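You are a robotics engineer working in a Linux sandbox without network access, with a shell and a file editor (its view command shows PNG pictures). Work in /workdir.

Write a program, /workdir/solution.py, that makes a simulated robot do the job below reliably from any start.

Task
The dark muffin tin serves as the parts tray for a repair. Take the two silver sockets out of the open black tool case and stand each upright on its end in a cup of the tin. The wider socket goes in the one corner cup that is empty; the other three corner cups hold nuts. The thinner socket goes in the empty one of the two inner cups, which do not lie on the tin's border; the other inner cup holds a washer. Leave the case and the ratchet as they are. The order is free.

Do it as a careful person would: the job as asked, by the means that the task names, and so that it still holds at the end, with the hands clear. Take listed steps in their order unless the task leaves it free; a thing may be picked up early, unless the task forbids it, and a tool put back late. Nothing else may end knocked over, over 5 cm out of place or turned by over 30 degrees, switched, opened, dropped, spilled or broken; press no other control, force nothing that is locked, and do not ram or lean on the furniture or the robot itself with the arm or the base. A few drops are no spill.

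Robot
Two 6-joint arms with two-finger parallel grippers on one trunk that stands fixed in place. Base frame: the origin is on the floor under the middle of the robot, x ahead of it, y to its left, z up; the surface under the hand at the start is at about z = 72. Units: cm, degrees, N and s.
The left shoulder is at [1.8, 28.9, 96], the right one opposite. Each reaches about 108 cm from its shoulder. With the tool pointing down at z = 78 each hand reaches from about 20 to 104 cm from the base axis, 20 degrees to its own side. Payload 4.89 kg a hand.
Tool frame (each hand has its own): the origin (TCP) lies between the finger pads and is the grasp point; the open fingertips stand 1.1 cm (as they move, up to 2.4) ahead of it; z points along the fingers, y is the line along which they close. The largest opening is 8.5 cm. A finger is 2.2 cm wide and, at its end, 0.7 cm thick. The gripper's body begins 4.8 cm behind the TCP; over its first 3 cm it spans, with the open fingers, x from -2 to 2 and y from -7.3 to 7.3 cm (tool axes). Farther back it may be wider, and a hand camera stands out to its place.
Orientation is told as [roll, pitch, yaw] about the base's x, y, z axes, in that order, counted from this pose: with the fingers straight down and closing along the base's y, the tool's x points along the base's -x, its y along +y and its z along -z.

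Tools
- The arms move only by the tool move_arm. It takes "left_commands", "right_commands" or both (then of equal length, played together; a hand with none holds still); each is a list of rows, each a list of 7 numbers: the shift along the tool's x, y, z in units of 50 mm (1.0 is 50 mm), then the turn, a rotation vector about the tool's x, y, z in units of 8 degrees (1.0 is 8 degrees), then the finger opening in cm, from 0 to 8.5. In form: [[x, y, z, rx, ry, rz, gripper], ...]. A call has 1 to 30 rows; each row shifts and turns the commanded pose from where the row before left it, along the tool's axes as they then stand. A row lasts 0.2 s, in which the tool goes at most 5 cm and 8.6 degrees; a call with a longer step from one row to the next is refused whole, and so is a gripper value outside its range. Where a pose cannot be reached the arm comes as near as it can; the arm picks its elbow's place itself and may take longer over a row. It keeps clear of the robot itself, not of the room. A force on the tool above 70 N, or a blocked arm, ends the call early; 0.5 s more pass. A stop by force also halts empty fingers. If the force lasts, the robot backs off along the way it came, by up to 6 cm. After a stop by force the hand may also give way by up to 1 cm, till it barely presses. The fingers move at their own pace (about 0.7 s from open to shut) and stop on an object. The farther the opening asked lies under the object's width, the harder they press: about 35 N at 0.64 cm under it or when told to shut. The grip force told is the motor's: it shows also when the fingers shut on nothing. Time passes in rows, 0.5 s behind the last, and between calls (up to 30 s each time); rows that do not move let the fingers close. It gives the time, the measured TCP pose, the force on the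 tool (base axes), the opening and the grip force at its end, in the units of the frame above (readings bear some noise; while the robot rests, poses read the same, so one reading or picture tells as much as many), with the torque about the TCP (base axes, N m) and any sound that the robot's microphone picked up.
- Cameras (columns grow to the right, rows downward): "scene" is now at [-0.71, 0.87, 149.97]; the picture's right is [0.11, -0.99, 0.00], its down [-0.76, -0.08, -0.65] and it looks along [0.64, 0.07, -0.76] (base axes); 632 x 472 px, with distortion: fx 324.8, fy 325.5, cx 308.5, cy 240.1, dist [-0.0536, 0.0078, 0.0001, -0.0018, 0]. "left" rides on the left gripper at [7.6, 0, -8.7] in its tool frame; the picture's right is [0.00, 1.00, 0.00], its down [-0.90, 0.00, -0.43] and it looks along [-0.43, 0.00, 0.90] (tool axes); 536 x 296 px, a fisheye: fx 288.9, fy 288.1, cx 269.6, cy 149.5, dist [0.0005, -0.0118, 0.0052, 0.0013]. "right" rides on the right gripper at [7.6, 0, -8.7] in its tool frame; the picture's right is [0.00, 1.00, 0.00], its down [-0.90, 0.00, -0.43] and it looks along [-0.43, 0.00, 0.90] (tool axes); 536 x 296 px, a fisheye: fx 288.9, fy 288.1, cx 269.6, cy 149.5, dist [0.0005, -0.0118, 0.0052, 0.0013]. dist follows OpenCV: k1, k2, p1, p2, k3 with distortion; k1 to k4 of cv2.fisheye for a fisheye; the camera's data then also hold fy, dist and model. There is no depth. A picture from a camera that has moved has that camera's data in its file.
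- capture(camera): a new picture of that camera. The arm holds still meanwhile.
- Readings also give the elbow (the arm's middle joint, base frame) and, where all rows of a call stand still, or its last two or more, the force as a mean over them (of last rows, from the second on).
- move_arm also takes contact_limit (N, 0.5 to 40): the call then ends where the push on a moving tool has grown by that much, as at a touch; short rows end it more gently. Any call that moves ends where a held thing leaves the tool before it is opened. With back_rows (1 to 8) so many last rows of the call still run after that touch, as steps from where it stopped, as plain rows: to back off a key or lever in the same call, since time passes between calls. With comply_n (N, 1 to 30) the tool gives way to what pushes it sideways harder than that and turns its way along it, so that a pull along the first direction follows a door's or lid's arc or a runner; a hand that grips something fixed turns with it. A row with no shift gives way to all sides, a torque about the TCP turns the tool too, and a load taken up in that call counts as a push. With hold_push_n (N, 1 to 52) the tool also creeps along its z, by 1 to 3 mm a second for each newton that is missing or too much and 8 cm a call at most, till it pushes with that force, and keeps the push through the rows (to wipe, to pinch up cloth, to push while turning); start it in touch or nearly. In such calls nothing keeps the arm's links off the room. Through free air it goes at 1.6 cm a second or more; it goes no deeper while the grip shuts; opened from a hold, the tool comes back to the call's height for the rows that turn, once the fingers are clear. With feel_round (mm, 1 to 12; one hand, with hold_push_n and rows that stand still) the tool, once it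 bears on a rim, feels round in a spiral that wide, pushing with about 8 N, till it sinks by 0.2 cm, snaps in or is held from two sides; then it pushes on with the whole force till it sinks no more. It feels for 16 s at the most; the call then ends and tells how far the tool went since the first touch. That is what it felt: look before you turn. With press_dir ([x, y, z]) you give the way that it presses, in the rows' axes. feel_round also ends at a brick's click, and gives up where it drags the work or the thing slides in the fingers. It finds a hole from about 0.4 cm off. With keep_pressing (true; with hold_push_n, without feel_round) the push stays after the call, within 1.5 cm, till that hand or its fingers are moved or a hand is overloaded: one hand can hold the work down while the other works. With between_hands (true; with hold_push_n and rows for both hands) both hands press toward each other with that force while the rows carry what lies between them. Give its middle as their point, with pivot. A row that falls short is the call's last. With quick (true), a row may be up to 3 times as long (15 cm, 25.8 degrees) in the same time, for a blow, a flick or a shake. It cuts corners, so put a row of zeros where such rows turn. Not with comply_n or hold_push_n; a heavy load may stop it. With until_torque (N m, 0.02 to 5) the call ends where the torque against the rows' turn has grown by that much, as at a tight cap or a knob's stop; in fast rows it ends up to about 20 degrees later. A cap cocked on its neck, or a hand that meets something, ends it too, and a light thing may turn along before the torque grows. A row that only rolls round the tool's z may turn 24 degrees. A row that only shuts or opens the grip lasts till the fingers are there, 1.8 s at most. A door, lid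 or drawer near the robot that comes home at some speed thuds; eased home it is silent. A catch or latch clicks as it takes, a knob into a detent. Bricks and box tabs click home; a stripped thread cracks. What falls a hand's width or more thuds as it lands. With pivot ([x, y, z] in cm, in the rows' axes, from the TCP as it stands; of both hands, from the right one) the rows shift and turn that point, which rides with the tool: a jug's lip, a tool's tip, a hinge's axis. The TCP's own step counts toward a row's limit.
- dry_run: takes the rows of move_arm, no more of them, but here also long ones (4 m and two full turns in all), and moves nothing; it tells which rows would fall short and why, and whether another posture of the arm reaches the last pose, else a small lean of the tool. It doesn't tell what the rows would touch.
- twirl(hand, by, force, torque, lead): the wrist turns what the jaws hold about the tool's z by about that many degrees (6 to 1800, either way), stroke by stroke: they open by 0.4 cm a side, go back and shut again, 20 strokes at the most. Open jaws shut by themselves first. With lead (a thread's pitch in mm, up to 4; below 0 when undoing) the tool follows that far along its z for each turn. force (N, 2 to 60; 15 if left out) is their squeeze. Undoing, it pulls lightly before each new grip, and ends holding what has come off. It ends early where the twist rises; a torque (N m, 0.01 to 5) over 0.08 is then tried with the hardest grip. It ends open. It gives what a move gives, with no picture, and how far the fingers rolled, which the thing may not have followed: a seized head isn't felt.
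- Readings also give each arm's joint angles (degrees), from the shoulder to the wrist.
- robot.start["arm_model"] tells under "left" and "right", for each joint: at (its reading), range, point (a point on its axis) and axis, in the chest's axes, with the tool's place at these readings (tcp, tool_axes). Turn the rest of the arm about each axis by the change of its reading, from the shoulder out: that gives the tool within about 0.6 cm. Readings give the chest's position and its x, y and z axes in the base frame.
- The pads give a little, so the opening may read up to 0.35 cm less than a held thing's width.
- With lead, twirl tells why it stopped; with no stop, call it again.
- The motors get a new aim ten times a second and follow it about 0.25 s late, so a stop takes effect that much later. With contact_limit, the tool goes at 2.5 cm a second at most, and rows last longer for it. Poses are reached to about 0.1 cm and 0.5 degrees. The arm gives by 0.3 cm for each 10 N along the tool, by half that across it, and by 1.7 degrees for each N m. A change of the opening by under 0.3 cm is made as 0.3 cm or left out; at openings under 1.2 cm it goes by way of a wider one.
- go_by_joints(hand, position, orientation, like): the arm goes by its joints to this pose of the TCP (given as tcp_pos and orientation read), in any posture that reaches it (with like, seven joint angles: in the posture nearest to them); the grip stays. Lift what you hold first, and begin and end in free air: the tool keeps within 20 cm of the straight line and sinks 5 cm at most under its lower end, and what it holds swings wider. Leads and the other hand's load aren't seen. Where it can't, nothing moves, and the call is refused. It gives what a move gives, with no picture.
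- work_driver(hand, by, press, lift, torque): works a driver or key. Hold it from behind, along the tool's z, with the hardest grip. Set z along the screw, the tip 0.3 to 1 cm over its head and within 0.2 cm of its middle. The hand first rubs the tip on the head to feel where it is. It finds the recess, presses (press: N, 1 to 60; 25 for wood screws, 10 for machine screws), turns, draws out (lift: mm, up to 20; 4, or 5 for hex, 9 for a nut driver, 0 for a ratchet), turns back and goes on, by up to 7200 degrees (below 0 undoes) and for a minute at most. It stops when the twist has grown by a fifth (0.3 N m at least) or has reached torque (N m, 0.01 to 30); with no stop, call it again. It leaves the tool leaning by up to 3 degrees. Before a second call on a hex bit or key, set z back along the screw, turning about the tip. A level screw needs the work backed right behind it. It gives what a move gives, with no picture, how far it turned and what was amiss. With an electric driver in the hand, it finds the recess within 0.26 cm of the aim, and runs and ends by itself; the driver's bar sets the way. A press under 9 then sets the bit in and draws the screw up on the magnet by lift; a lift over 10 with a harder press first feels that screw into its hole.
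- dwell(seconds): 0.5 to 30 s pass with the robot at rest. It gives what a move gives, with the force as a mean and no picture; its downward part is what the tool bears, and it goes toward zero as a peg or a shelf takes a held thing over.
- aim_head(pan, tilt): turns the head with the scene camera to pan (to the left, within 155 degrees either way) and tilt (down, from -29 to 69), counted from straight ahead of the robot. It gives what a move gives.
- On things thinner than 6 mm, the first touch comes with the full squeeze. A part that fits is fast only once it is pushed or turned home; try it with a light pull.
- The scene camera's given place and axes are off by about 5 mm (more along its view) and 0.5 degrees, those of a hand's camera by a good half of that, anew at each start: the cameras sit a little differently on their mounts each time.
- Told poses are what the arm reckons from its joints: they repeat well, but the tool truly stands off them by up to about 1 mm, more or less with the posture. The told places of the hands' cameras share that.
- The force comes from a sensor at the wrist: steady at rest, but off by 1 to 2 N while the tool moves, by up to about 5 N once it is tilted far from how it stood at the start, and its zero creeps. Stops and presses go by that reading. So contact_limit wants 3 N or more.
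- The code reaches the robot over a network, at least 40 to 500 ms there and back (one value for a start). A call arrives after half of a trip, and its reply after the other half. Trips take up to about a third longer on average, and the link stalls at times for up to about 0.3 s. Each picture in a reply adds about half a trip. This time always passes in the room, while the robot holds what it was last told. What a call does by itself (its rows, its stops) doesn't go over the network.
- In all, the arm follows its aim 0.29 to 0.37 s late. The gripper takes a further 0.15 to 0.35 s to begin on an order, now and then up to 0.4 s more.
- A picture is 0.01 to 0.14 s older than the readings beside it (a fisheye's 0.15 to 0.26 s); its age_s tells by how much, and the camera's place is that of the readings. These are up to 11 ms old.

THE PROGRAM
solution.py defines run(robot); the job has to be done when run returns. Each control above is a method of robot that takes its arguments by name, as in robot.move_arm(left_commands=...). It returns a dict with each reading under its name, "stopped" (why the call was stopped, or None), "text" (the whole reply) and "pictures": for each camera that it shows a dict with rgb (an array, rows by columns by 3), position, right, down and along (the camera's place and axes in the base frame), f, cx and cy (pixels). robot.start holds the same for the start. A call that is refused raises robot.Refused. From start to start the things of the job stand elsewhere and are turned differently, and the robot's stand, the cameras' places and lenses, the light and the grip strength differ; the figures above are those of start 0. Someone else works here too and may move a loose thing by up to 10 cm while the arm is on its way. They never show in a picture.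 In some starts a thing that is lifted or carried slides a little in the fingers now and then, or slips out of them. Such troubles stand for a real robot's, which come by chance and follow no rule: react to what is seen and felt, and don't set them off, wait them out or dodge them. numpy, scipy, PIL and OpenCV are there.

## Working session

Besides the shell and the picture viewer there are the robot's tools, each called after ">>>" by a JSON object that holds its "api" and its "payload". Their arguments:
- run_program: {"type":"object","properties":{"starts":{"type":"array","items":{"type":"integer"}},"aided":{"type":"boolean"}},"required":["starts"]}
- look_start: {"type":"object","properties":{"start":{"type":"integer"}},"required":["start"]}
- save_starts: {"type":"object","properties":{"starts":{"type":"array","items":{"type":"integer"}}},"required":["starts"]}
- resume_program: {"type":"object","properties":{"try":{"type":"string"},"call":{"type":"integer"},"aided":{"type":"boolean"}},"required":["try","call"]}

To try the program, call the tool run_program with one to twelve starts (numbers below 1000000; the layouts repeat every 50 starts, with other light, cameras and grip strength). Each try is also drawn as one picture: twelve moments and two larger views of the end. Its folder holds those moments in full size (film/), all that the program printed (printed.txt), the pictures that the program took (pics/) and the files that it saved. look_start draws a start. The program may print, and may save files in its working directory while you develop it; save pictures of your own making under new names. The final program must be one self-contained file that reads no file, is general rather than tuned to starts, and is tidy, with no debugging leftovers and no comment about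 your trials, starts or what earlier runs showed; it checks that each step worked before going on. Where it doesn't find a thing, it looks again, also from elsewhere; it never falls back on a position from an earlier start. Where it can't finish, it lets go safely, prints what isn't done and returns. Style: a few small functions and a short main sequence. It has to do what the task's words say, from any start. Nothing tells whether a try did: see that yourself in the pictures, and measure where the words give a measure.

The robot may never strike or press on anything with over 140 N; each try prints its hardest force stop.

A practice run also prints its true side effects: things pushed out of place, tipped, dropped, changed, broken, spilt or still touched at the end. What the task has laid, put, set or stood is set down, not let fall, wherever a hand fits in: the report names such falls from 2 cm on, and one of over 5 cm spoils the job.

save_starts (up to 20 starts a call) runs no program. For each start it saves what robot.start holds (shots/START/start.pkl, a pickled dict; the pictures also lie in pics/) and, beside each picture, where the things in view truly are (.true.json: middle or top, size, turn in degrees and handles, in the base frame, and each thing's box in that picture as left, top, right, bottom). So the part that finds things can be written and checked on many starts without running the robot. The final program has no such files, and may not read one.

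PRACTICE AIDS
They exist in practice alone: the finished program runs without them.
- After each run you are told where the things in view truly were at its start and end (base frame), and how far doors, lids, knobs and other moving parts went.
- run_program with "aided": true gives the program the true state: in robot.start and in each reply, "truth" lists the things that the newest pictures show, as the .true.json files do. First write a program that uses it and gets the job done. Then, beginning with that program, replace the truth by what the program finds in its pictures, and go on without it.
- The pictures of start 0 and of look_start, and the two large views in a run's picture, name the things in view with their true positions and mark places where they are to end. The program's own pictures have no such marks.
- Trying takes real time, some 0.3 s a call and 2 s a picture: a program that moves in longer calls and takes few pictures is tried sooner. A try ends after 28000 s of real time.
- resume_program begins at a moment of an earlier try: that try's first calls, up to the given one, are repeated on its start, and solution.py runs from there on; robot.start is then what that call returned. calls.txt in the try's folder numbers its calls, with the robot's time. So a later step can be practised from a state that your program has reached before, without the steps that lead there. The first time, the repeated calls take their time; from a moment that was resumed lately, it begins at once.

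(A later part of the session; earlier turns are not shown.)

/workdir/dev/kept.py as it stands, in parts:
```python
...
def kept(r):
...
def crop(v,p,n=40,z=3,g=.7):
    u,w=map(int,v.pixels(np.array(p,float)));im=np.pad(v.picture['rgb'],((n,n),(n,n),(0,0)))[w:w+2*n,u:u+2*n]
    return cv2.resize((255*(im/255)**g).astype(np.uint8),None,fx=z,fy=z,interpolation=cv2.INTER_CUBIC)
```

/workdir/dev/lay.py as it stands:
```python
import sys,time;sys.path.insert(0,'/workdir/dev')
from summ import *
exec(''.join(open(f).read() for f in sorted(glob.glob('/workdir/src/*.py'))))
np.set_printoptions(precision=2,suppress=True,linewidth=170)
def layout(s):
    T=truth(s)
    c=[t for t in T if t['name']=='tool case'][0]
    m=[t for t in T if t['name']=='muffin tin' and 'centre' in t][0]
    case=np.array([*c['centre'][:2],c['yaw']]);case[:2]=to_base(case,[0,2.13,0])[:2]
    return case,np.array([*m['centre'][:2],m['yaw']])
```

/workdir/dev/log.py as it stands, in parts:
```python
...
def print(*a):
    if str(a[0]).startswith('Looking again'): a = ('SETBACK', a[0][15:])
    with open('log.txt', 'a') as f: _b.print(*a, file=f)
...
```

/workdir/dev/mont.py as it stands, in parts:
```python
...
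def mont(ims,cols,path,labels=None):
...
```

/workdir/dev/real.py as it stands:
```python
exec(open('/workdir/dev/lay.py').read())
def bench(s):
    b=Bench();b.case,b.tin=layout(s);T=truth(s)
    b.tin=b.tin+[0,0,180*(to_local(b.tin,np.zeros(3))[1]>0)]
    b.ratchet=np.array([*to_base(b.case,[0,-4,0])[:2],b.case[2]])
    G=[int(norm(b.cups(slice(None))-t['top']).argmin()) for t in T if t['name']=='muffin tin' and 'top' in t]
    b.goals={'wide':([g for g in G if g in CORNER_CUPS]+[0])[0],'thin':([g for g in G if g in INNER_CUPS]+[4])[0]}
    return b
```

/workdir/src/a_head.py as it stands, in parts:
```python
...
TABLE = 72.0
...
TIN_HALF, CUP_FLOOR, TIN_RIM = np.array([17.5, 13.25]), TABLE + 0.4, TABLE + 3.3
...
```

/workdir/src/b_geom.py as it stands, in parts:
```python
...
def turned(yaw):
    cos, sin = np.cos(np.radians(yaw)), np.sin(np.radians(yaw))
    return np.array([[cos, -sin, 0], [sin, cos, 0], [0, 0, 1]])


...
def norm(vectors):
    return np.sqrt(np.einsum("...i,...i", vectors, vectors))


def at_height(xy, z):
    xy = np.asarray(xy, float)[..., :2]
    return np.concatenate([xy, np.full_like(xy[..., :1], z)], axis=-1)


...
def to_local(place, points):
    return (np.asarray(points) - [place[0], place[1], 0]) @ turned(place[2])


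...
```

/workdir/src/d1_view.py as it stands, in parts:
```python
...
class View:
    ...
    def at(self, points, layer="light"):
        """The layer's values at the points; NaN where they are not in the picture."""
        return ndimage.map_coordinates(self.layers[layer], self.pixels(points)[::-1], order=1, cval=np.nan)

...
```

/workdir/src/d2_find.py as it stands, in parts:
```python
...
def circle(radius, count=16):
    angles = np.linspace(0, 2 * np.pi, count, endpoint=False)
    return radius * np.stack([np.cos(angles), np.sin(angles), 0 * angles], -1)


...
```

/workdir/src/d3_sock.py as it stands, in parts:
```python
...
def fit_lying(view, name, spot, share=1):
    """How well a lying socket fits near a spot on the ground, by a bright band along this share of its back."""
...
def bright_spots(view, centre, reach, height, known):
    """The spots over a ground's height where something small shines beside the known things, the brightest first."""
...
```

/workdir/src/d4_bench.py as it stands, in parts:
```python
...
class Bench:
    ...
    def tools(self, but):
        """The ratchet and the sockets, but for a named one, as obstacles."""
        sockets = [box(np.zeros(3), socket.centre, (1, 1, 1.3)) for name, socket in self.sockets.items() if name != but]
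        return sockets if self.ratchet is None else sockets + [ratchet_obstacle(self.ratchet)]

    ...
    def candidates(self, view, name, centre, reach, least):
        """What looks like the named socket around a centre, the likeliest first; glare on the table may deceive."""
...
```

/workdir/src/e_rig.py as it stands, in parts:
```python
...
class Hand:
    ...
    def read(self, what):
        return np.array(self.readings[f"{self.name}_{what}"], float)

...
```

```bash
cd /workdir && cat > dev/t42.py <<'E'
exec(open('/workdir/dev/kept.py').read());exec(open('/workdir/dev/real.py').read())
b=bench(33);P=np.array([77.9,-11.3,72.86]);ims=[];lab=[]
for t,f,v in kept('keep/183'):
    if t<1000 or norm(v.position-P)>38 or np.isnan(v.at(P+circle(2))).any():continue
    c=[s for s in b.candidates(v,'thin',P,6,.28) if norm(s.centre-P)<4]
    ims.append(crop(v,P,44,3));l=(v.position-P)@turned(b.tin[2]);lab.append('%s t%d a%.0f %s'%(f[:6],t,np.degrees(np.arctan2(-l[0],l[2])),to_local(b.tin,c[0].centre).round(1) if c else ''))
print(len(ims));k=np.linspace(0,len(ims)-1,18).astype(int)
mont([ims[i] for i in k],6,'dev/v.png',[lab[i] for i in k])
E
python dev/t42.py; awk '{if (substr($4,1,1)=="m") n++; else {if(n>4) printf "%s@%s:%d ", $1,$2,n; n=0}}' keep/183/calls.txt
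```

```text
108
40@118.4:7 69@217.8:7 93@294.5:7 120@383.4:10 134@438.4:7 162@533.7:5 169@548.1:6 182@584.4:10 194@620.9:7 216@691.4:7 246@783.7:11 257@825.1:7 287@925.3:7 310@1001.0:7 865@2820.8:15 1234@3944.6:7 
```

View /workdir/dev/v.png

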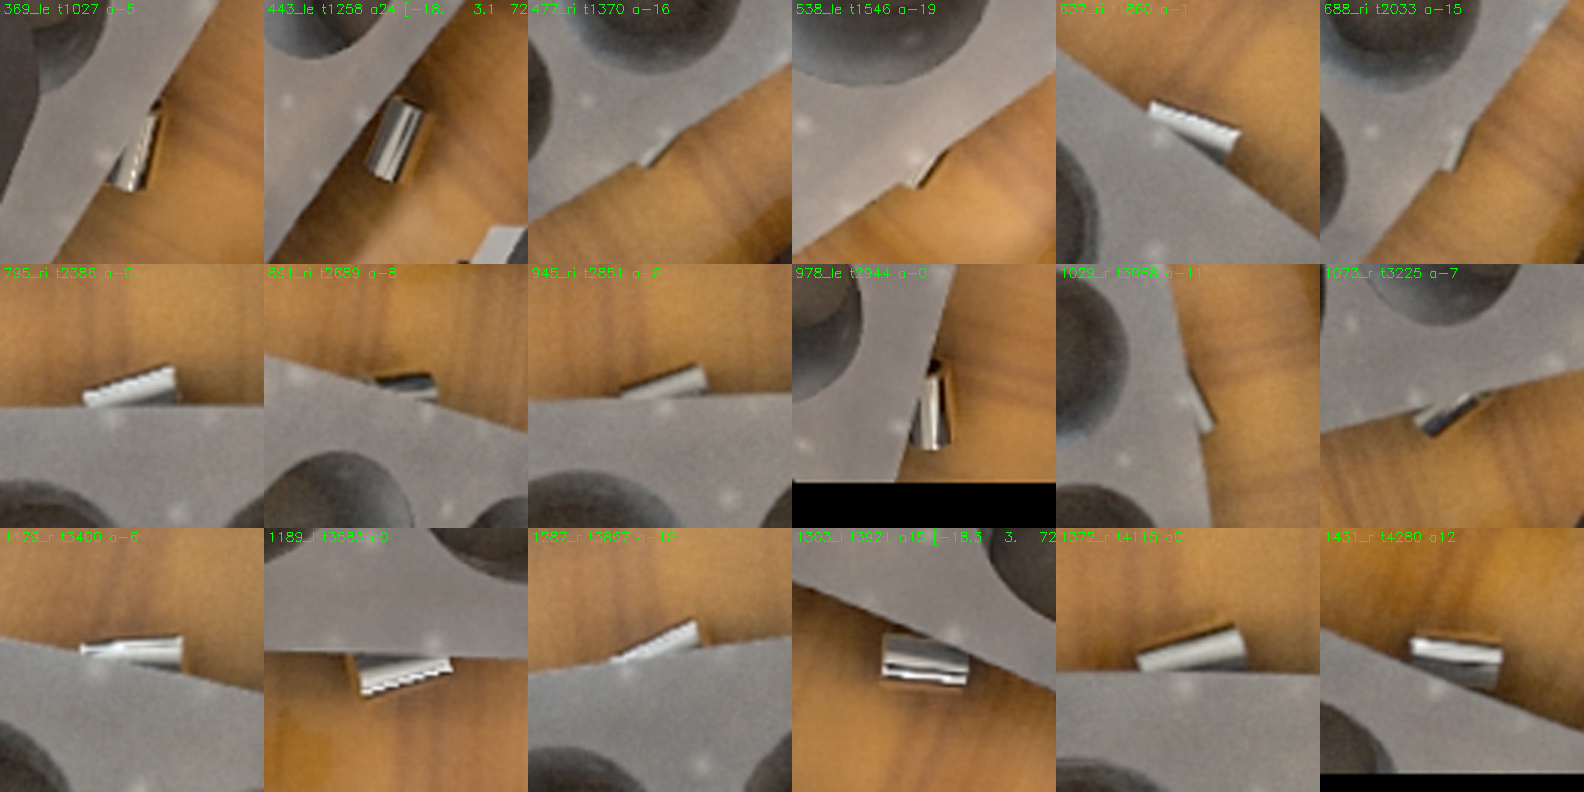

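```bash
cd /workdir && cat > dev/t43.py <<'E'
exec(open('/workdir/dev/kept.py').read());exec(open('/workdir/dev/real.py').read())
b=bench(33);P=np.array([77.9,-11.3,72.86]);R=[]
for t,f,v in kept('keep/183'):
    if 700<t<1030 and v.position[2]<102:
        c=b.candidates(v,'thin',v.position+v.axes[2]*25,16,.45);print(int(t),[(s.posture[0],*to_local(b.tin,s.centre).round(1).tolist()) for s in c[:1]],end=' ')
    if t<1000 or norm(v.position-P)>48 or np.isnan(v.at(P+circle(2))).any():continue
    l=(v.position-P)@turned(b.tin[2]);a=np.degrees(np.arctan2(-l[0],l[2]))
    if a<3:continue
    c=[s for s in b.candidates(v,'thin',P,16,.28) if norm(s.centre-P)<4]
    sp=[s for s in bright_spots(v,P,16,CUP_FLOOR,b.tools('thin')) if norm((s-P)[:2])<1.7]
    q,s=fit_lying(v,'thin',at_height(P,TABLE))
    R.append((a,'a%.0f d%.0f sp%d q%.2f e%.1f c%d'%(a,norm(l),len(sp),q,norm(s.centre-P),len(c))))
print();print(' | '.join(r for a,r in sorted(R)))
E
python dev/t43.py
```

```text
707 [] 716 [('l', -46.1, 8.2, 73.7)] 720 [('l', -46.3, 8.4, 73.7)] 738 [] 748 [('l', -46.0, 8.2, 73.7)] 783 [('u', -36.2, 9.6, 74.1)] 800 [('u', -36.2, 9.6, 74.1)] 841 [] 853 [] 879 [('l', -22.3, 1.8, 72.9)] 883 [('l', -22.3, 1.8, 72.9)] 902 [('l', -22.2, 1.5, 72.9)] 952 [('l', -22.3, 1.5, 72.9)] 956 [('l', -22.3, 1.5, 72.9)] 967 [('l', -22.1, 1.5, 72.9)] 979 [('l', -22.2, 1.6, 72.9)] 1027 [] 
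a3 d26 sp0 q0.32 e0.5 c0 | a4 d26 sp1 q0.12 e0.9 c0 | a4 d40 sp1 q0.41 e0.5 c1 | a4 d28 sp1 q0.38 e0.8 c0 | a5 d45 sp0 q0.11 e1.1 c0 | a5 d39 sp1 q0.39 e0.4 c1 | a6 d27 sp1 q0.12 e0.7 c0 | a6 d48 sp0 q0.09 e1.0 c0 | a6 d27 sp1 q0.44 e0.7 c0 | a7 d27 sp0 q0.20 e0.7 c0 | a8 d44 sp0 q0.35 e0.5 c0 | a9 d28 sp0 q0.31 e0.5 c0 | a9 d27 sp1 q0.54 e0.7 c1 | a9 d39 sp1 q0.60 e0.5 c1 | a10 d28 sp1 q0.41 e0.5 c0 | a11 d35 sp1 q0.63 e0.6 c1 | a11 d28 sp1 q0.57 e0.5 c0 | a11 d28 sp1 q0.63 e0.5 c0 | a12 d39 sp0 q0.58 e0.6 c0 | a12 d34 sp1 q0.60 e0.5 c1 | a12 d27 sp1 q0.59 e0.6 c0 | a12 d28 sp1 q0.54 e0.5 c1 | a13 d39 sp1 q0.66 e0.6 c1 | a13 d25 sp1 q0.66 e0.6 c0 | a14 d48 sp1 q0.55 e0.5 c1 | a15 d28 sp1 q0.70 e0.6 c1 | a17 d23 sp1 q0.60 e0.3 c1 | a18 d26 sp1 q0.77 e0.2 c1 | a19 d26 sp1 q0.77 e0.3 c1 | a19 d25 sp1 q0.77 e0.3 c1 | a20 d26 sp1 q0.80 e0.4 c1 | a22 d30 sp1 q0.88 e0.2 c1 | a24 d31 sp1 q0.87 e0.4 c1 | a24 d31 sp1 q0.94 e0.4 c1 | a25 d30 sp1 q0.92 e0.2 c1 | a26 d40 sp1 q0.94 e0.4 c1 | a29 d31 sp1 q0.93 e0.3 c1 | a31 d32 sp1 q0.95 e0.4 c1 | a31 d29 sp1 q0.92 e0.3 c1 | a32 d44 sp1 q0.93 e0.2 c1 | a32 d30 sp1 q0.89 e0.1 c1 | a33 d30 sp1 q0.95 e0.3 c1 | a34 d40 sp1 q0.95 e0.3 c1 | a35 d34 sp1 q0.86 e0.3 c1 | a36 d31 sp2 q0.91 e0.4 c1 | a47 d42 sp1 q0.94 e0.4 c1 | a48 d41 sp0 q0.94 e0.6 c1 | a48 d39 sp0 q0.95 e0.6 c1 | a51 d43 sp0 q0.94 e0.6 c1
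```

```bash
cd /workdir; ls; wc -l src/*.py; cat src/a_head.py src/b_geom.py src/c_plan.py
```

```text
dev
keep
pics
runs
shots
solution.py
src
start0
   45 src/a_head.py
  243 src/b_geom.py
  126 src/c_plan.py
   87 src/d1_view.py
  114 src/d2_find.py
   80 src/d3_sock.py
  108 src/d4_bench.py
   98 src/e_rig.py
  204 src/f_job.py
 1105 total
"""Stand the two sockets from the tool case in their cups of the muffin tin.

Lengths are in cm and angles in degrees, in the base frame unless said otherwise.
A place is (x, y, yaw) on the table.  A pose is (x, y, z, pitch, yaw) of a TCP: the
fingers always close level, and a positive pitch leans the wrist away from the camera.
"""
from collections import namedtuple
from contextlib import suppress
from itertools import product
from operator import itemgetter

import cv2
import numpy as np
from scipy import ndimage
from scipy.sparse.csgraph import dijkstra
from scipy.spatial.transform import Rotation

# The things
TABLE = 72.0
CASE_HALF, CASE_FLOOR, CASE_RIM = np.array([17.5, 12.0]), TABLE + 0.8, TABLE + 4.5
LID_CENTRE, LID_LEAN = np.array([0, 15.3, TABLE + 16.3]), 10
HANDLE_HEIGHT = TABLE + 2.4
TIN_HALF, CUP_FLOOR, TIN_RIM = np.array([17.5, 13.25]), TABLE + 0.4, TABLE + 3.3
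CUP_RADIUS, CUP_TAPER = 3.5, 0.345
CUPS = np.array(list(product((-12.0, -4.0, 4.0, 12.0), (-8.33, 0.0, 8.33))))
CORNER_CUPS, INNER_CUPS = [0, 2, 9, 11], [4, 7]
RADIUS, LENGTH = {"wide": 1.25, "thin": 0.86}, 2.6
OTHER = {"wide": "thin", "thin": "wide"}

# The robot
SIDES = {"left": 1, "right": -1}
CAMERA = np.array([7.6, 0, -8.7])
CAMERA_AXES = np.array([[0, 1, 0], [-0.903, 0, -0.43], [-0.43, 0, 0.903]])
WORK_CENTRE, WORK_REACH = np.array([80, 0, TABLE]), 65
STILL = [0] * 6
PARKING = np.array([48, 55, TABLE + 42, -20, -55])

# The way of working
WIDE_OPEN, CUP_OPENING, SQUEEZE = 8.5, 4.0, 0.7
SLACK, TIGHT_SLACK = 1.4, 0.35
HOVER, LOW, MIDDLE, HIGH = 6.5, 15, 26, 39
BLOCKED, REGRASP, DRAG, RETRY = 40, 8, 38, 5
ROUNDS, TIME_ALLOWED = 45, 4200

first = itemgetter(0)


# ---------------------------------------------------------------- geometry

def turned(yaw):
    cos, sin = np.cos(np.radians(yaw)), np.sin(np.radians(yaw))
    return np.array([[cos, -sin, 0], [sin, cos, 0], [0, 0, 1]])


def wrapped(angle):
    return (angle + 180) % 360 - 180


def norm(vectors):
    return np.sqrt(np.einsum("...i,...i", vectors, vectors))


def at_height(xy, z):
    xy = np.asarray(xy, float)[..., :2]
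    return np.concatenate([xy, np.full_like(xy[..., :1], z)], axis=-1)


def to_base(place, points):
    """A thing's own points in the base frame; for a row of places, a row of results."""
    x, y, yaw = place.T[..., None] if np.ndim(place) > 1 else place
    ahead, left, z = np.moveaxis(np.asarray(points, float), -1, 0)
    cos, sin = np.cos(np.radians(yaw)), np.sin(np.radians(yaw))
    return np.stack(np.broadcast_arrays(x + cos * ahead - sin * left, y + sin * ahead + cos * left, z), -1)


def to_local(place, points):
    return (np.asarray(points) - [place[0], place[1], 0]) @ turned(place[2])


def tool_axes(poses):
    """The tool's x, y and z axes at each pose, as the rows of a matrix."""
    pitch, yaw = np.radians(poses[..., 3]), np.radians(poses[..., 4])
    cp, sp, cy, sy = np.cos(pitch), np.sin(pitch), np.cos(yaw), np.sin(yaw)
    axes = [-cp * cy, -cp * sy, sp, -sy, cy, 0 * cy, -sp * cy, -sp * sy, -cp]
    return np.stack(axes, -1).reshape(*poses.shape[:-1], 3, 3)


def poses_at(point, spot, pitch, yaw):
    """The poses that bring a spot of the tool's frame to a point; all four broadcast."""
    poses = np.stack(np.broadcast_arrays(*np.moveaxis(point, -1, 0), pitch, yaw), -1) * 1.0
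    poses[..., :3] -= np.einsum("...i,...ij->...j", spot, tool_axes(poses))
    return poses


def raised(poses, by):
    return poses + [0, 0, by, 0, 0]


# ---------------------------------------------------------------- obstacles
# An obstacle is a function that gives the distance of points from it.

def box(place, centre, half, lean=0):
    axes = turned(place[2]) @ Rotation.from_euler("x", -lean, degrees=True).as_matrix()
    centre = to_base(place, centre)
    return lambda points: norm(np.maximum(np.abs((points - centre) @ axes) - half, 0))


def off_handle(case, points):
    """How far the points lie outside the handle's loop, behind the wall that bears it, and above it."""
    x, y, z = np.moveaxis(to_local(case, points), -1, 0)
    return np.stack([np.maximum(np.abs(x) - 5.5, -15.5 - y), np.maximum(y + CASE_HALF[1], 0), z - HANDLE_HEIGHT], -1)


def case_obstacles(case):
    """The lid, which leans back from the hinge, its latch, the case's walls and its handle."""
    def handle(points):
        return np.maximum(norm(off_handle(case, points)) - 0.8, 0)

    def walls(points):
        local = np.abs(to_local(case, points))
        beside = np.abs((local[..., :2] - CASE_HALF + 0.4).max(-1)) - 0.4
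        return np.hypot(np.maximum(beside, 0), np.maximum(local[..., 2] - CASE_RIM, 0))

    return [box(case, LID_CENTRE, (18, 1.8, 12.5), LID_LEAN),
            box(case, (11.5, 17.6, TABLE + 29.2), (3.2, 1.2, 1.7), LID_LEAN), walls, handle]


def off_cup(tin, points):
    """How far the points are from the axis of the nearest cup."""
    x, y, _ = np.moveaxis(np.abs(to_local(tin, points)), -1, 0)
    return np.hypot(np.abs(x - 8) - 4, np.minimum(y, np.abs(y - 8.33)))


def tin_obstacle(tin):
    slab = box(tin, (0, 0, TABLE), (*TIN_HALF, TIN_RIM - TABLE))

    def distance(points):
        room = CUP_RADIUS - 0.25 - CUP_TAPER * np.maximum(TIN_RIM - points[..., 2], 0) - off_cup(tin, points)
        return np.hypot(slab(points), np.maximum(room, 0))

    return distance


def ratchet_obstacle(ratchet):
    def distance(points):
        x, y, z = np.moveaxis(to_local(ratchet, points), -1, 0)
        half_width = np.interp(x, (0.5, 1.5, 5.5, 7), (1.4, 0.8, 0.8, 1.7))
        return norm(np.maximum(np.stack([np.abs(x) - 10, np.abs(y) - half_width, z - CASE_FLOOR - 3.2], -1), 0))

    return distance


def room(obstacles, points):
    return np.min([obstacle(points) for obstacle in obstacles], 0)


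def within(place, half, points):
    return (np.abs(to_local(place, points)[..., :2]) < half).all(-1)


def ground(case, tin, name, point):
    """The height of what bears a socket at the point; NaN on a cup's slope.  The wide one sticks in the handle."""
    off, stuck = off_cup(tin, point), name == "wide" and off_handle(case, point)[:2].max() <= 0
    return np.select([within(case, CASE_HALF, point), stuck, off < 2.3, off < 3, within(tin, TIN_HALF, point)],
                     [CASE_FLOOR, HANDLE_HEIGHT, CUP_FLOOR, np.nan, TIN_RIM], TABLE)


# ---------------------------------------------------------------- the arm's reach and room

def arm_heading(hand, poses):
    """The bearing (radians) of the upright plane in which the arm bends."""
    wrist = poses[..., :3] - 24.2 * tool_axes(poses)[..., 2, :]
    dx, dy = wrist[..., 0] - 6, wrist[..., 1] - 42 * SIDES[hand]
    return np.arctan2(dy, dx) + SIDES[hand] * np.arcsin(13.4 / np.maximum(np.hypot(dx, dy), 14))


def unwound(hand, poses):
    """The same poses with the yaw counted the way round that the wrist can turn."""
    heading = np.degrees(arm_heading(hand, poses))
    return np.concatenate([poses[..., :4], (heading + wrapped(poses[..., 4] - heading))[..., None]], -1)


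def hand_balls(opening):
    """Balls (x, y, z, radius) in the tool's frame that fill the gripper and its camera."""
    half = opening / 2
    finger = [(0.7, half + 0.4, 1.9, 0.45), (-0.7, half + 0.4, 1.9, 0.45), (0, half + 0.7, 1.1, 0.72),
              (0.5, half + 0.8, -0.2, 0.7), (-0.5, half + 0.8, -0.2, 0.7), (0, half + 1.9, -2.8, 1.5),
              (0, 5.2, -6.3, 1.8)]
    return np.array([(x, side * y, z, radius) for x, y, z, radius in finger for side in (-1, 1)]
                    + [(0, 0, -5, 2.3), (*CAMERA, 2.5)])


def arm_shape(hand, poses, opening):
    """Centres and radii of balls that fill the arm, its stretch and the wrist's roll."""
    side, up = SIDES[hand], np.array([0.0, 0.0, 1.0])
    shoulder = np.array([6.0, 42.0 * side, 96.0])
    axes, heading = tool_axes(poses), arm_heading(hand, poses)
    ahead = np.stack([np.cos(heading), np.sin(heading), 0 * heading], -1)
    out, along = side * np.cross(up, ahead), axes[:, 2]
    link = np.cross(along, side * out)
    link /= norm(link)[:, None]
    wrist = poses[:, :3] - 24.2 * along
    knuckle = wrist - 10 * link
    span = knuckle + 13.4 * out - shoulder
    stretch = norm(span)
    rise = np.arcsin(span[:, 2] / stretch) + np.arccos(
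        np.clip((stretch ** 2 + 42.5 ** 2 - 39.2 ** 2) / (2 * 42.5 * stretch), -1, 1))
    elbow = shoulder + 42.5 * (np.cos(rise)[:, None] * ahead + np.sin(rise)[:, None] * up)
    links = [(elbow - 14 * out, elbow, 6.0, 3), (elbow, knuckle + 14.2 * out, 5.6, 14),
             (knuckle + 14.7 * out, knuckle, 4.2, 5), (knuckle - 2.3 * link, wrist + link, 4.2, 5),
             (wrist - 2.3 * along, wrist + 14 * along, 4.2, 6)]
    balls = hand_balls(opening)
    centres = np.concatenate([np.linspace(a, b, count, axis=1) for a, b, _, count in links]
                             + [poses[:, None, :3] + balls[:, :3] @ axes], 1)
    radii = np.concatenate([[radius] * count for *_, radius, count in links] + [balls[:, 3]])
    return centres, radii, stretch, np.degrees(np.arccos(np.clip(-(axes[:, 0] * link).sum(-1), -1, 1)))


def risk(hand, poses, obstacles, opening):
    """A cost that grows near things and near the arm's limits; infinite out of reach."""
    centres, radii, stretch, roll = arm_shape(hand, poses.reshape(-1, 5), opening)
    reached = (stretch > 25) & (stretch < 81.55) & (roll < 169)
    centres, margins = centres[reached], 0.12 + 0.17 * radii
    costs = np.full(reached.shape, np.inf)
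    costs[reached] = 2 * np.exp((stretch[reached] - 81.5) / 0.7) + 0.3 * (roll[reached] / 169) ** 8
    over_ground = np.where(radii > 1, centres[..., 2] - CASE_FLOOR, np.inf)
    for distance in [over_ground] + [obstacle(centres) for obstacle in obstacles]:
        costs[reached] += 12 * np.exp(((radii - distance) / margins).max(-1))
    return costs.reshape(poses.shape[:-1])


def steps_between(start, end, step):
    """Poses up to the end that lie at most step cm and twice as many degrees apart."""
    count = max(norm((end - start)[:3]), norm((end - start)[3:]) / 2) / step
    return np.linspace(start, end, int(np.ceil(max(count, 1))) + 1)[1:]


def leg_costs(hand, legs, obstacles, opening):
    """The summed risk along each straight leg; infinite where it would run into something."""
    samples = [steps_between(start, end, 2) for start, end in legs]
    costs = risk(hand, np.vstack(samples), obstacles, opening)
    costs[costs > BLOCKED] = np.inf
    return np.add.reduceat(costs, np.cumsum([0] + [len(poses) for poses in samples[:-1]]))


def plan_route(hand, start, goal, obstacles, opening):
    """The corner poses of a short, low-risk way through a road map, or None."""
    ends = unwound(hand, np.array([start, goal]))
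    straight = risk(hand, np.vstack([ends[0], steps_between(*ends, 1)]), obstacles, opening)
    if straight.max() < min(max(straight[0], straight[-1]) + 0.5, BLOCKED):
        return ends[1:]
    rng = np.random.default_rng(0)
    share = rng.uniform(-0.2, 1.2, (900, 1)).clip(0, 1)
    nodes = ends[0] + share * (ends[1] - ends[0]) + rng.normal(size=(900, 5)) * [11, 9, 0, 10, 15]
    nodes[:, 2] = TABLE + rng.uniform(11, 42, 900)
    nodes = np.vstack([raised(ends, by) for by in (6, 14, 27)] + [nodes])
    nodes = np.vstack([ends, nodes[risk(hand, nodes, obstacles, opening) < 2][:260]])
    lengths = norm((nodes[:, None] - nodes) * [1, 1, 1, 0.2, 0.1])
    linked = lengths.argsort(1).argsort(1) < 16
    linked[:2] = True
    a, b = np.nonzero(np.triu(linked | linked.T, 1))
    weights = np.full(lengths.shape, np.inf)
    weights[a, b] = 3 + lengths[a, b] + 2 * leg_costs(hand, zip(nodes[a], nodes[b]), obstacles, opening)
    following = dijkstra(weights, directed=False, indices=1, return_predecessors=True)[1]
    way = [following[0]]
    while way[-1] > 1:
        way.append(following[way[-1]])
    return nodes[way] if way[-1] == 1 else None


def plan_look(hand, points, poses, obstacles, opening):
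    """The cost of the best of the poses from which to see polished things at the points, and that pose.

    A polished top is only bright where it mirrors neither the lid nor the arm.
    """
    axes, (centres, radii, *_) = tool_axes(poses), arm_shape(hand, poses, opening)
    costs = risk(hand, poses, obstacles, opening)
    for point in points:
        sight = poses[:, :3] + CAMERA @ axes - point
        right, down, along = np.einsum("nij,nj->in", CAMERA_AXES @ axes, -sight)
        off_axis = np.degrees(np.arctan2(np.hypot(right / 1.8, down), along))
        slant = np.degrees(np.arccos(sight[:, 2] / norm(sight)))
        rays = point + np.concatenate([np.linspace(0.13, 0.75, 11)[:, None] * sight[:, None],
                                       np.linspace(0.13, 2.2, 21)[:, None] * sight[:, None] * [-1, -1, 1]], 1)
        gaps = [(norm(rays[:, :, None] - centres[:, None]) - radii).min(-1)] + [o(rays) for o in obstacles]
        costs += (4 * np.clip(2 - np.min(gaps, (0, 2)), 0, 2) + np.minimum((off_axis / 22) ** 8, 40)
                  + (slant / 28) ** 4 + norm(sight) / 20) / len(points)
    return costs.min(), poses[costs.argmin()]


# ---------------------------------------------------------------- choosing a grasp

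UPRIGHT, LYING, INVERTED = "upright", "lying", "inverted"
YAWS = np.arange(-180.0, 180, 5)

# A lying socket's yaw is the way that its open end points.
Socket = namedtuple("Socket", "name centre posture yaw", defaults=[0])
# Row by row: the pitch to take a socket and to set it down, its middle in the tool's frame,
# the tool's yaw less the socket's, and a cost.  All rows pinch the same width.
Grasps = namedtuple("Grasps", "pick put spot twist cost width")
Transfer = namedtuple("Transfer", "cost hand width spot pick put")


def downward(pitch):
    """The way down in the tool's frame."""
    return np.stack([-np.sin(np.radians(pitch)), 0 * pitch, np.cos(np.radians(pitch))], -1)


def tip_depth(pitch):
    """How far the fingers' lowest edge lies under the TCP."""
    return np.abs(downward(pitch)) @ [1.1, 0, 2.35]


def standing_grasps(radius):
    """Holds on a standing socket: in the pads' middle or, for reach and in tight spots, at their edge."""
    pitch, x, z = np.vstack([grid(range(-30, 61, 5), 0, 0.85 + 0.6 * radius), grid((-10, 5, 20), (-0.6, 0.6), 2),
                             grid((45, 50, 55), 0.5, 1.9), grid((48, 51), 0.7, 2.05)]).T
    spot = np.stack([x, 0 * x, z], -1) + 0.6 * downward(pitch)
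    return Grasps(pitch, pitch, spot, 0 * x, ((pitch - 12) / 28) ** 2 + 14 * x ** 2, 2 * radius)


def lying_grasps(width, twists):
    """Holds that only carry a lying socket to where there is room to right it."""
    pitch, aside, twist = grid(range(-20, 51, 10), (-0.8, 0, 0.8), twists).T
    level = downward(pitch - 90)
    spot = (2 * level[:, 2] + aside)[:, None] * level + (tip_depth(pitch) - 0.55)[:, None] * downward(pitch)
    return Grasps(pitch, pitch, spot, twist, (pitch / 25) ** 2 + 3 * np.abs(aside + pitch / 80), width)


def righting_grasps(radius):
    """Holds across a lying socket that swing its open end up, so far that it settles upright when let go."""
    pick = np.concatenate([np.arange(-45.0, 0, 5), np.arange(25.0, 60, 5)])
    put = pick - np.sign(pick) * (90 - 0.55 * np.degrees(np.arctan2(2 * radius, LENGTH)))
    pitches = np.column_stack([pick, put])
    depths = tip_depth(pitches) - [radius - 0.2, LENGTH / 2 - 0.4]
    spot = np.einsum("nij,nj->ni", np.linalg.pinv(downward(pitches)), depths)
    return Grasps(pick, put, spot, 180 * (pick < 0), 0 * pick, 2 * radius)


def approaches(hand, grasps, pitches, points, yaws, slack, obstacles):
    """By grasp, point and yaw of the socket, the risk of coming straight down there, and the pose."""
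    poses = poses_at(np.reshape(points, (-1, 1, 3)), grasps.spot[:, None, None],
                     pitches[:, None, None], yaws + grasps.twist[:, None, None])
    costs = risk(hand, poses, obstacles, grasps.width + slack)
    hopeful = costs < BLOCKED
    costs[hopeful] += risk(hand, raised(poses[hopeful], HOVER), obstacles, grasps.width + slack) / 2
    return np.where(hopeful, costs, np.inf), unwound(hand, poses)


def endings(hand, grasps, targets, onward, obstacles):
    """By grasp, the costs and poses of all ways to leave the socket at one of the targets."""
    costs, poses = approaches(hand, grasps, grasps.put, targets, YAWS, TIGHT_SLACK, obstacles)
    return (costs + onward).reshape(len(costs), -1) + grasps.cost[:, None], poses.reshape(len(costs), -1, 5)


def cost_from(points, grasps, targets, onward, obstacles):
    """By point and yaw, the cost of taking a socket up again there and going on by way of the targets."""
    return REGRASP + np.min([approaches(hand, grasps, grasps.pick, points, YAWS, SLACK, obstacles)[0]
                             + endings(hand, grasps, targets, onward, obstacles)[0].min(1)[:, None, None]
                             for hand in SIDES], (0, 1))


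def repeats(poses, tried):
    """A cost for poses that are like those in which transfers were tried before."""
    return sum(RETRY * np.exp(-norm((poses - transfer.pick) / [2, 2, 2, 25, 25]) ** 2) for transfer in tried)


def transfers(socket, grasps, targets, onward, obstacles, tried):
    """Each hand's cheapest transfer of the socket to one of the targets; the fingers may have to go in tight."""
    yaws = socket.yaw if socket.posture == LYING else YAWS
    for hand in SIDES:
        (roomy, picks), (tight, _) = (approaches(hand, grasps, grasps.pick, socket.centre, yaws, slack, obstacles)
                                      for slack in (SLACK, TIGHT_SLACK))
        pick_costs = np.minimum(roomy, tight + 3) + repeats(picks, tried)
        rows = np.argsort(pick_costs.min((1, 2)) + grasps.cost)[:16]
        best, picks = Grasps(*(field[rows] for field in grasps[:-1]), grasps.width), picks[rows]
        put_costs, puts = endings(hand, best, targets, onward, obstacles)
        costs = pick_costs[rows] + put_costs[:, :, None] + np.abs(picks[..., 4] - puts[:, :, None, 4]) / 300
        row, put, pick = np.unravel_index(costs.argmin(), costs.shape)
        yield Transfer(costs.min(), hand, best.width, best.spot[row], picks[row, 0, pick], puts[row, put])


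def plan_transfer(socket, cup, rests, obstacles, tried):
    """The best next transfer: into the cup, or else to a rest in the case from where a better grasp can go on."""
    radius = RADIUS[socket.name]
    standing, righting = standing_grasps(radius), righting_grasps(radius)
    stands, beds = np.vstack([cup, at_height(rests, CASE_FLOOR + LENGTH / 2)]), at_height(rests, CASE_FLOOR + radius)
    from_stands = np.append(0, cost_from(stands[1:], standing, cup, 0, obstacles).min(1))[:, None]
    if socket.posture == UPRIGHT:
        ways = [(standing, stands, from_stands)]
    else:
        from_beds = cost_from(beds, righting, stands, from_stands, obstacles)
        ways = [(righting._replace(pick=righting.put, put=righting.pick, twist=righting.twist + 180), beds, from_beds)]
        if socket.posture == LYING:
            ways = [(righting, stands, from_stands), (lying_grasps(2 * radius, (0, 180)), beds, from_beds),
                    (lying_grasps(LENGTH, (-90, 90)), beds, from_beds)]
    return min((transfer for way in ways for transfer in transfers(socket, *way, obstacles, tried)), key=first)


def plan_drag(socket, obstacles, tried):
    """The best way to draw the socket into the open with shut fingertips on its top: a transfer of no width."""
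    lying = socket.posture == LYING
    ways = circle(4, 2 if lying else 8) @ turned(socket.yaw).T
    way = max(ways, key=lambda way: room(obstacles, socket.centre + np.linspace(0, way, 9)).sum())
    pitch, yaw = grid(range(-20, 31, 5), YAWS).T
    spots, drags = [0, 0, 2.35] + (RADIUS[socket.name] if lying else LENGTH / 2) * downward(pitch), []
    in_vain = sum(not transfer.width and norm(transfer.pick[:2] - socket.centre[:2]) < 2 for transfer in tried)
    for hand in SIDES:
        picks, puts = (unwound(hand, poses_at(socket.centre + shift, spots, pitch, yaw)) for shift in (0, way))
        costs = risk(hand, np.array([picks, puts, raised(picks, HOVER), raised(puts, HOVER)]), obstacles, 0).max(0)
        costs = np.where(costs < BLOCKED, costs, np.inf) + (pitch / 15) ** 2 + repeats(picks, tried)
        best = (rows[costs.argmin()] for rows in (spots, picks, puts))
        drags.append(Transfer(costs.min() + DRAG * (1 + in_vain / 3), hand, 0, *best))
    return min(drags, key=first)
```

```bash
cd /workdir; cat src/e_rig.py src/f_job.py
```

```text
# ---------------------------------------------------------------- moving

class Hand:
    """One arm with its gripper and camera."""

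    def __init__(self, robot, name):
        self.robot, self.name = robot, name
        self.readings = robot.start
        self.opening = min(self.read("finger_gap"), WIDE_OPEN)
        self.mount_error = mount_error(robot.start["pictures"][name], self.pose)
        self.parking = PARKING * [1, SIDES[name], 1, 1, SIDES[name]]

    def read(self, what):
        return np.array(self.readings[f"{self.name}_{what}"], float)

    @property
    def pose(self):
        return unwound(self.name, np.append(self.read("tcp_pos"), self.read("orientation")[1:]))

    def send(self, rows, **options):
        """Play the rows; gives why they were stopped, or None."""
        commands = [[*map(float, row), float(self.opening)] for row in rows]
        self.readings = self.robot.move_arm(**{f"{self.name}_commands": commands}, **options)
        return self.readings["stopped"]

    def rows_through(self, poses):
        lean = Rotation.from_euler("xyz", self.read("orientation"), degrees=True)
        position, axes = self.pose[:3], lean.apply(np.diag([-1.0, 1.0, -1.0]))
        for pose, next_axes in zip(poses, tool_axes(poses)):
            turn = Rotation.from_matrix(axes @ next_axes.T).as_rotvec(degrees=True)
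            yield [*axes @ (pose[:3] - position) / 5, *turn / 8]
            position, axes = pose[:3], next_axes

    def follow(self, corners, step=3.5, **options):
        """Go in straight lines through the poses; gives why it did not get there, or None."""
        corners = np.vstack([self.pose, unwound(self.name, np.array(corners))])
        poses = np.vstack([steps_between(a, b, step) for a, b in zip(corners, corners[1:])])
        for part in np.split(poses, range(28, len(poses), 28)):
            stopped = self.send([*self.rows_through(part), STILL, STILL], **options)
            if stopped or norm((self.pose - part[-1])[:3]) > 1.5:
                return stopped or "out of reach"
        return None

    def travel(self, goal, obstacles, step=3.5):
        way = plan_route(self.name, self.pose, goal, obstacles, max(self.opening, 3.5))
        hindrance = "no free way" if way is None else self.follow(way, step)
        if hindrance:
            raise Setback(f"the {self.name} hand did not arrive ({hindrance})")

    def grip(self, opening):
        self.opening = opening
        self.send([STILL])

    def release(self):
        self.grip(max(self.opening + SQUEEZE, self.read("finger_gap")) + TIGHT_SLACK)

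    def holds(self):
        return self.read("grip_force") > 5

    def rise(self, base):
        """Go straight up to hover over a pose, also if the socket slips out on the way."""
        if self.follow([raised(base, HOVER)], 1):
            self.follow([raised(base, HOVER)], 1)

    def take(self, pick, width):
        """Come down around a socket, narrowing the fingers where they touch, and lift it; False if it feels wrong."""
        while not self.holds() and self.follow([pick], 0.5, contact_limit=6) and self.pose[2] > pick[2] + 0.3:
            if self.opening < width + TIGHT_SLACK + 0.1:
                self.release()
                self.rise(pick)
                raise Setback("the fingers do not get down around the socket")
            self.follow([raised(self.pose, 0.2)])
            self.grip(self.opening - 0.35)
        self.grip(width - SQUEEZE)
        fits = abs(self.read("finger_gap") - width) < 0.4
        if not fits:
            self.release()
        self.rise(pick)
        return fits

    def set_down(self, put):
        """Lower what is held until it touches, open the fingers and come up."""
        if not self.follow([raised(put, 0.9)], 0.5, contact_limit=4):
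            self.follow([raised(put, -0.5)], 0.15, contact_limit=3)
        self.release()
        self.rise(put)

    def drag(self, start, way):
        """Come down on a socket and draw it along under a light press, as far as it goes easily."""
        if self.follow([raised(start, -1.2)], 0.3, contact_limit=4) and self.pose[2] < start[2] + 1.2:
            self.follow([self.pose + way], 0.3, hold_push_n=5, contact_limit=9)
        self.rise(self.pose)

    def look(self):
        picture = self.robot.capture(camera=self.name)["pictures"][self.name]
        return hand_view(picture, self.pose, self.read("finger_gap"), self.mount_error)


# ---------------------------------------------------------------- looking around

class Scout:
    """Carries the hands' cameras about and keeps the bench up to date."""

    def __init__(self, robot):
        self.robot, self.bench, self.rng = robot, Bench(), np.random.default_rng(0)
        self.hands = {name: Hand(robot, name) for name in SIDES}
        robot.aim_head(pan=0, tilt=45)
        for hand in self.hands.values():
            hand.follow([raised(hand.pose, PARKING[2] - hand.pose[2])])

    def clock(self):
        return max(hand.readings["t"] for hand in self.hands.values())

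    def park(self, but=None):
        for hand in self.hands.values():
            if hand.name != but and norm((hand.pose - hand.parking)[:3]) > 2:
                hand.travel(hand.parking, self.bench.obstacles())
                hand.opening = WIDE_OPEN

    def go(self, hand, pose):
        self.park(but=hand.name)
        hand.travel(pose, self.bench.obstacles())

    def look(self, points, poses, names=SIDES):
        """A view of the points, taken by the best of the named hands from the best of the poses."""
        obstacles = self.bench.obstacles()
        cost, pose, name = min(((*plan_look(name, points, poses, obstacles, self.hands[name].opening), name)
                                for name in names), key=first)
        if cost > 2 * BLOCKED:
            raise Setback("there is no place to look from")
        self.go(self.hands[name], pose)
        return self.hands[name].look()

    def look_down(self, points, height):
        """A view of the points from any side, with the TCP at about this height over the table."""
        spread = self.rng.uniform([-0.7, -0.7, 0.88, -15, -100], [0.4, 0.7, 1.12, 35, 100], (800, 5))
        return self.look(points, spread * [height, height, height, 1, 1] + [*np.mean(points, 0)[:2], TABLE, 0, 0])

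    def examine(self, name, centre):
        """The socket, if a close look from any side finds it at or around a centre; else None."""
        self.bench.sockets.pop(name, None)
        return self.bench.recognise(self.look_down([centre + [0, 0, 1]], LOW), name, centre)

    def look_past(self, hand, pose, name, centre):
        """The socket as seen from near the pose in which the hand takes or leaves it, or from elsewhere; else None."""
        poses = pose + self.rng.uniform([-10, -10, 7, -10, -10], [10, 10, 14, 10, 10], (500, 5))
        poses[:, 3] -= pose[3] * self.rng.uniform(0, not 0 <= pose[3] <= 30, 500)
        view = self.look([centre + [0, 0, 1]], poses, [hand.name])
        return self.bench.recognise(view, name, centre) or self.examine(name, centre)

    def look_along(self, socket):
        """The lying socket with its yaw toward its open end, from a slanting view of one of its ends."""
        turn, slant, far, pitch, yaw = self.rng.uniform([-20, 32, 18, -15, -180], [20, 42, 27, 35, 180], (1500, 5)).T
        turn[::2] += 180
        ways = Rotation.from_euler("yz", np.column_stack([slant, socket.yaw + turn]), degrees=True).apply([0, 0, 1])
        clear = room(self.bench.obstacles(socket.name), socket.centre + np.linspace(2 * ways, 6 * ways, 9)).min(0)
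        poses = poses_at(socket.centre + far[:, None] * ways, CAMERA, pitch, yaw)
        view = self.look([socket.centre], poses[clear >= min(np.median(clear), 1.5)])
        quality, seen = fit_lying(view, socket.name, socket.centre - [0, 0, RADIUS[socket.name]])
        near = facing(seen if quality > 0.6 else socket, view.position - socket.centre)
        return facing(socket, (view.position - socket.centre) * (1 if shows_bore(view, near) else -1))

    def glance(self):
        """Find the tin and the case roughly, with the head and with the hands high over the table."""
        views = [View(self.robot.capture(camera="scene")["pictures"]["scene"])]
        views += [self.look_down(WORK_CENTRE + [-5, 18 * side, 0] + circle(15, 4), HIGH) for side in SIDES.values()]
        self.bench.tin, _ = find_tin(views, WORK_CENTRE, WORK_REACH)
        self.bench.case, _ = find_case(views, WORK_CENTRE, WORK_REACH, self.bench.tin)

    def survey(self):
        """Find the tin, the case and the ratchet exactly, and the empty cups."""
        bench = self.bench
        self.park()
        if bench.ratchet is None:
            self.glance()
        over_case = [self.look_down(to_base(bench.case, grid(half, (-8, 8), CASE_RIM)), HIGH)
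                     for half in ((-15, 1), (-1, 15))]
        over_tin = self.look_down(bench.cups(CORNER_CUPS + INNER_CUPS), HIGH)
        tin, tin_fit = find_tin([over_tin], bench.tin, 40)
        case, case_fit = find_case([*over_case, over_tin], bench.case, 50, tin)
        ratchet, ratchet_fit = find_ratchet(over_case, case)
        if tin_fit < 0.5 or case_fit < 0.17 or ratchet_fit < 1.1:
            bench.ratchet = None
            raise Setback("the tin, the case and the ratchet are not all to be made out")
        bench.tin, bench.case, bench.ratchet = tin, case, ratchet
        bench.goals = bench.goals or {"wide": self.empty_cup(over_tin, CORNER_CUPS),
                                      "thin": self.empty_cup(over_tin, INNER_CUPS)}

    def empty_cup(self, view, cups):
        places = dict(zip(cups, self.bench.cups(cups)))
        bare = [cup for cup in cups if not holds_metal(view, places[cup])]
        if len(bare) != 1:
            bare = [cup for cup in cups if not holds_metal(self.look_down([places[cup]], LOW), places[cup])]
        if len(bare) != 1:
            raise Setback("it is not clear which cup is empty")
        return bare[0]

    def find_sockets(self, names):
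        """Look for each socket where it was last seen, and then from one lookout after the other."""
        for socket in list(self.bench.sockets.values()):
            self.examine(socket.name, socket.centre)
        for centre, height in self.bench.lookouts():
            missing = [name for name in names if name not in self.bench.sockets]
            if not missing:
                return
            with suppress(Setback):
                view = self.look_down(centre + circle(0.3 * height, 4), height)
                for name in missing:
                    guesses = self.bench.candidates(view, name, centre, 22, 0.28)
                    any(self.examine(name, guess.centre) for guess in guesses[:2])
        self.bench.mistaken.clear()


# ---------------------------------------------------------------- the job

def approach(scout, hand, socket, transfer):
    """Look once more and come to hover over the socket; gives the pose in which to take it."""
    bench, seen = scout.bench, scout.look_past(hand, transfer.pick, socket.name, socket.centre)
    if seen is None:
        raise Setback(f"the {socket.name} socket is out of sight")
    turn = wrapped(2 * (seen.yaw - socket.yaw)) / 2
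    if seen.posture != socket.posture or norm(seen.centre - socket.centre) > 0.8 or abs(turn) > 10:
        raise Setback(f"the {socket.name} socket is not as it was seen before")
    pick = poses_at(bench.aim_for(seen).centre, transfer.spot, transfer.pick[3], transfer.pick[4] + turn)
    opening = transfer.width + SLACK if bench.cup_around(seen) is None else CUP_OPENING
    hand.opening = opening if transfer.width else 0
    scout.go(hand, raised(pick, HOVER))
    return pick


def aim(hand, put, tin):
    """The put pose, corrected by where the hand sees the tin from just above it."""
    if within(tin, TIN_HALF, put[:3]):
        seen, _ = fit_tin([hand.look()], tin)
        shift = to_base(seen, to_local(tin, put[:3])) - put[:3]
        if norm(shift) > 1:
            raise Setback("the tin has moved")
        put = put + [*shift, 0, 0]
        hand.follow([raised(put, HOVER)])
    return put


def carry(bench, hand, name, pick, put):
    """Set the held socket down in its new place or, failing that, where it came from."""
    if not hand.holds():
        raise Setback(f"the {name} socket has slipped")
    try:
        hand.travel(raised(put, HOVER), bench.obstacles(name), 2)
        hand.set_down(aim(hand, put, bench.tin))
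    finally:
        if hand.holds():
            with suppress(Setback):
                hand.travel(raised(pick, HOVER), bench.obstacles(name), 2)
            hand.set_down(raised(hand.pose, pick[2] - hand.pose[2]))


def move_on(scout, socket):
    """Take the socket one transfer on, and see how it has come to rest."""
    if socket.posture == LYING:
        socket = scout.look_along(socket)
    transfer = scout.bench.plan(socket)
    hand = scout.hands[transfer.hand]
    scout.bench.tried.append(transfer)
    pick = approach(scout, hand, socket, transfer)
    if not transfer.width:
        hand.drag(pick, transfer.put - transfer.pick)
    elif hand.take(pick, transfer.width):
        carry(scout.bench, hand, socket.name, pick, transfer.put)
    else:
        scout.bench.refute(socket)
        raise Setback(f"the {socket.name} socket is not in the fingers")
    scout.look_past(hand, transfer.put, socket.name, transfer.put[:3] + transfer.spot @ tool_axes(transfer.put))


def bring_home(scout, name):
    for _ in range(6):
        if name in scout.bench.sockets and not scout.bench.is_home(name):
            move_on(scout, scout.bench.sockets[name])
    if not scout.bench.is_home(name):
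        raise Setback(f"the {name} socket is not seen to stand in its cup")


def run(robot):
    scout, names = Scout(robot), list(RADIUS)
    for _ in range(ROUNDS):
        try:
            scout.survey()
            scout.find_sockets(names)
            if all(map(scout.bench.is_home, names)) or scout.clock() > TIME_ALLOWED:
                break
            for name in names:
                bring_home(scout, name)
        except (Setback, robot.Refused) as setback:
            print(f"Looking again: {setback}.")
            names.reverse()
    with suppress(Setback, robot.Refused):
        scout.park()
    for name in RADIUS:
        print(f"The {name} socket stands in its cup." if scout.bench.is_home(name) else
              f"Not done: the {name} socket does not stand in its cup.")
```

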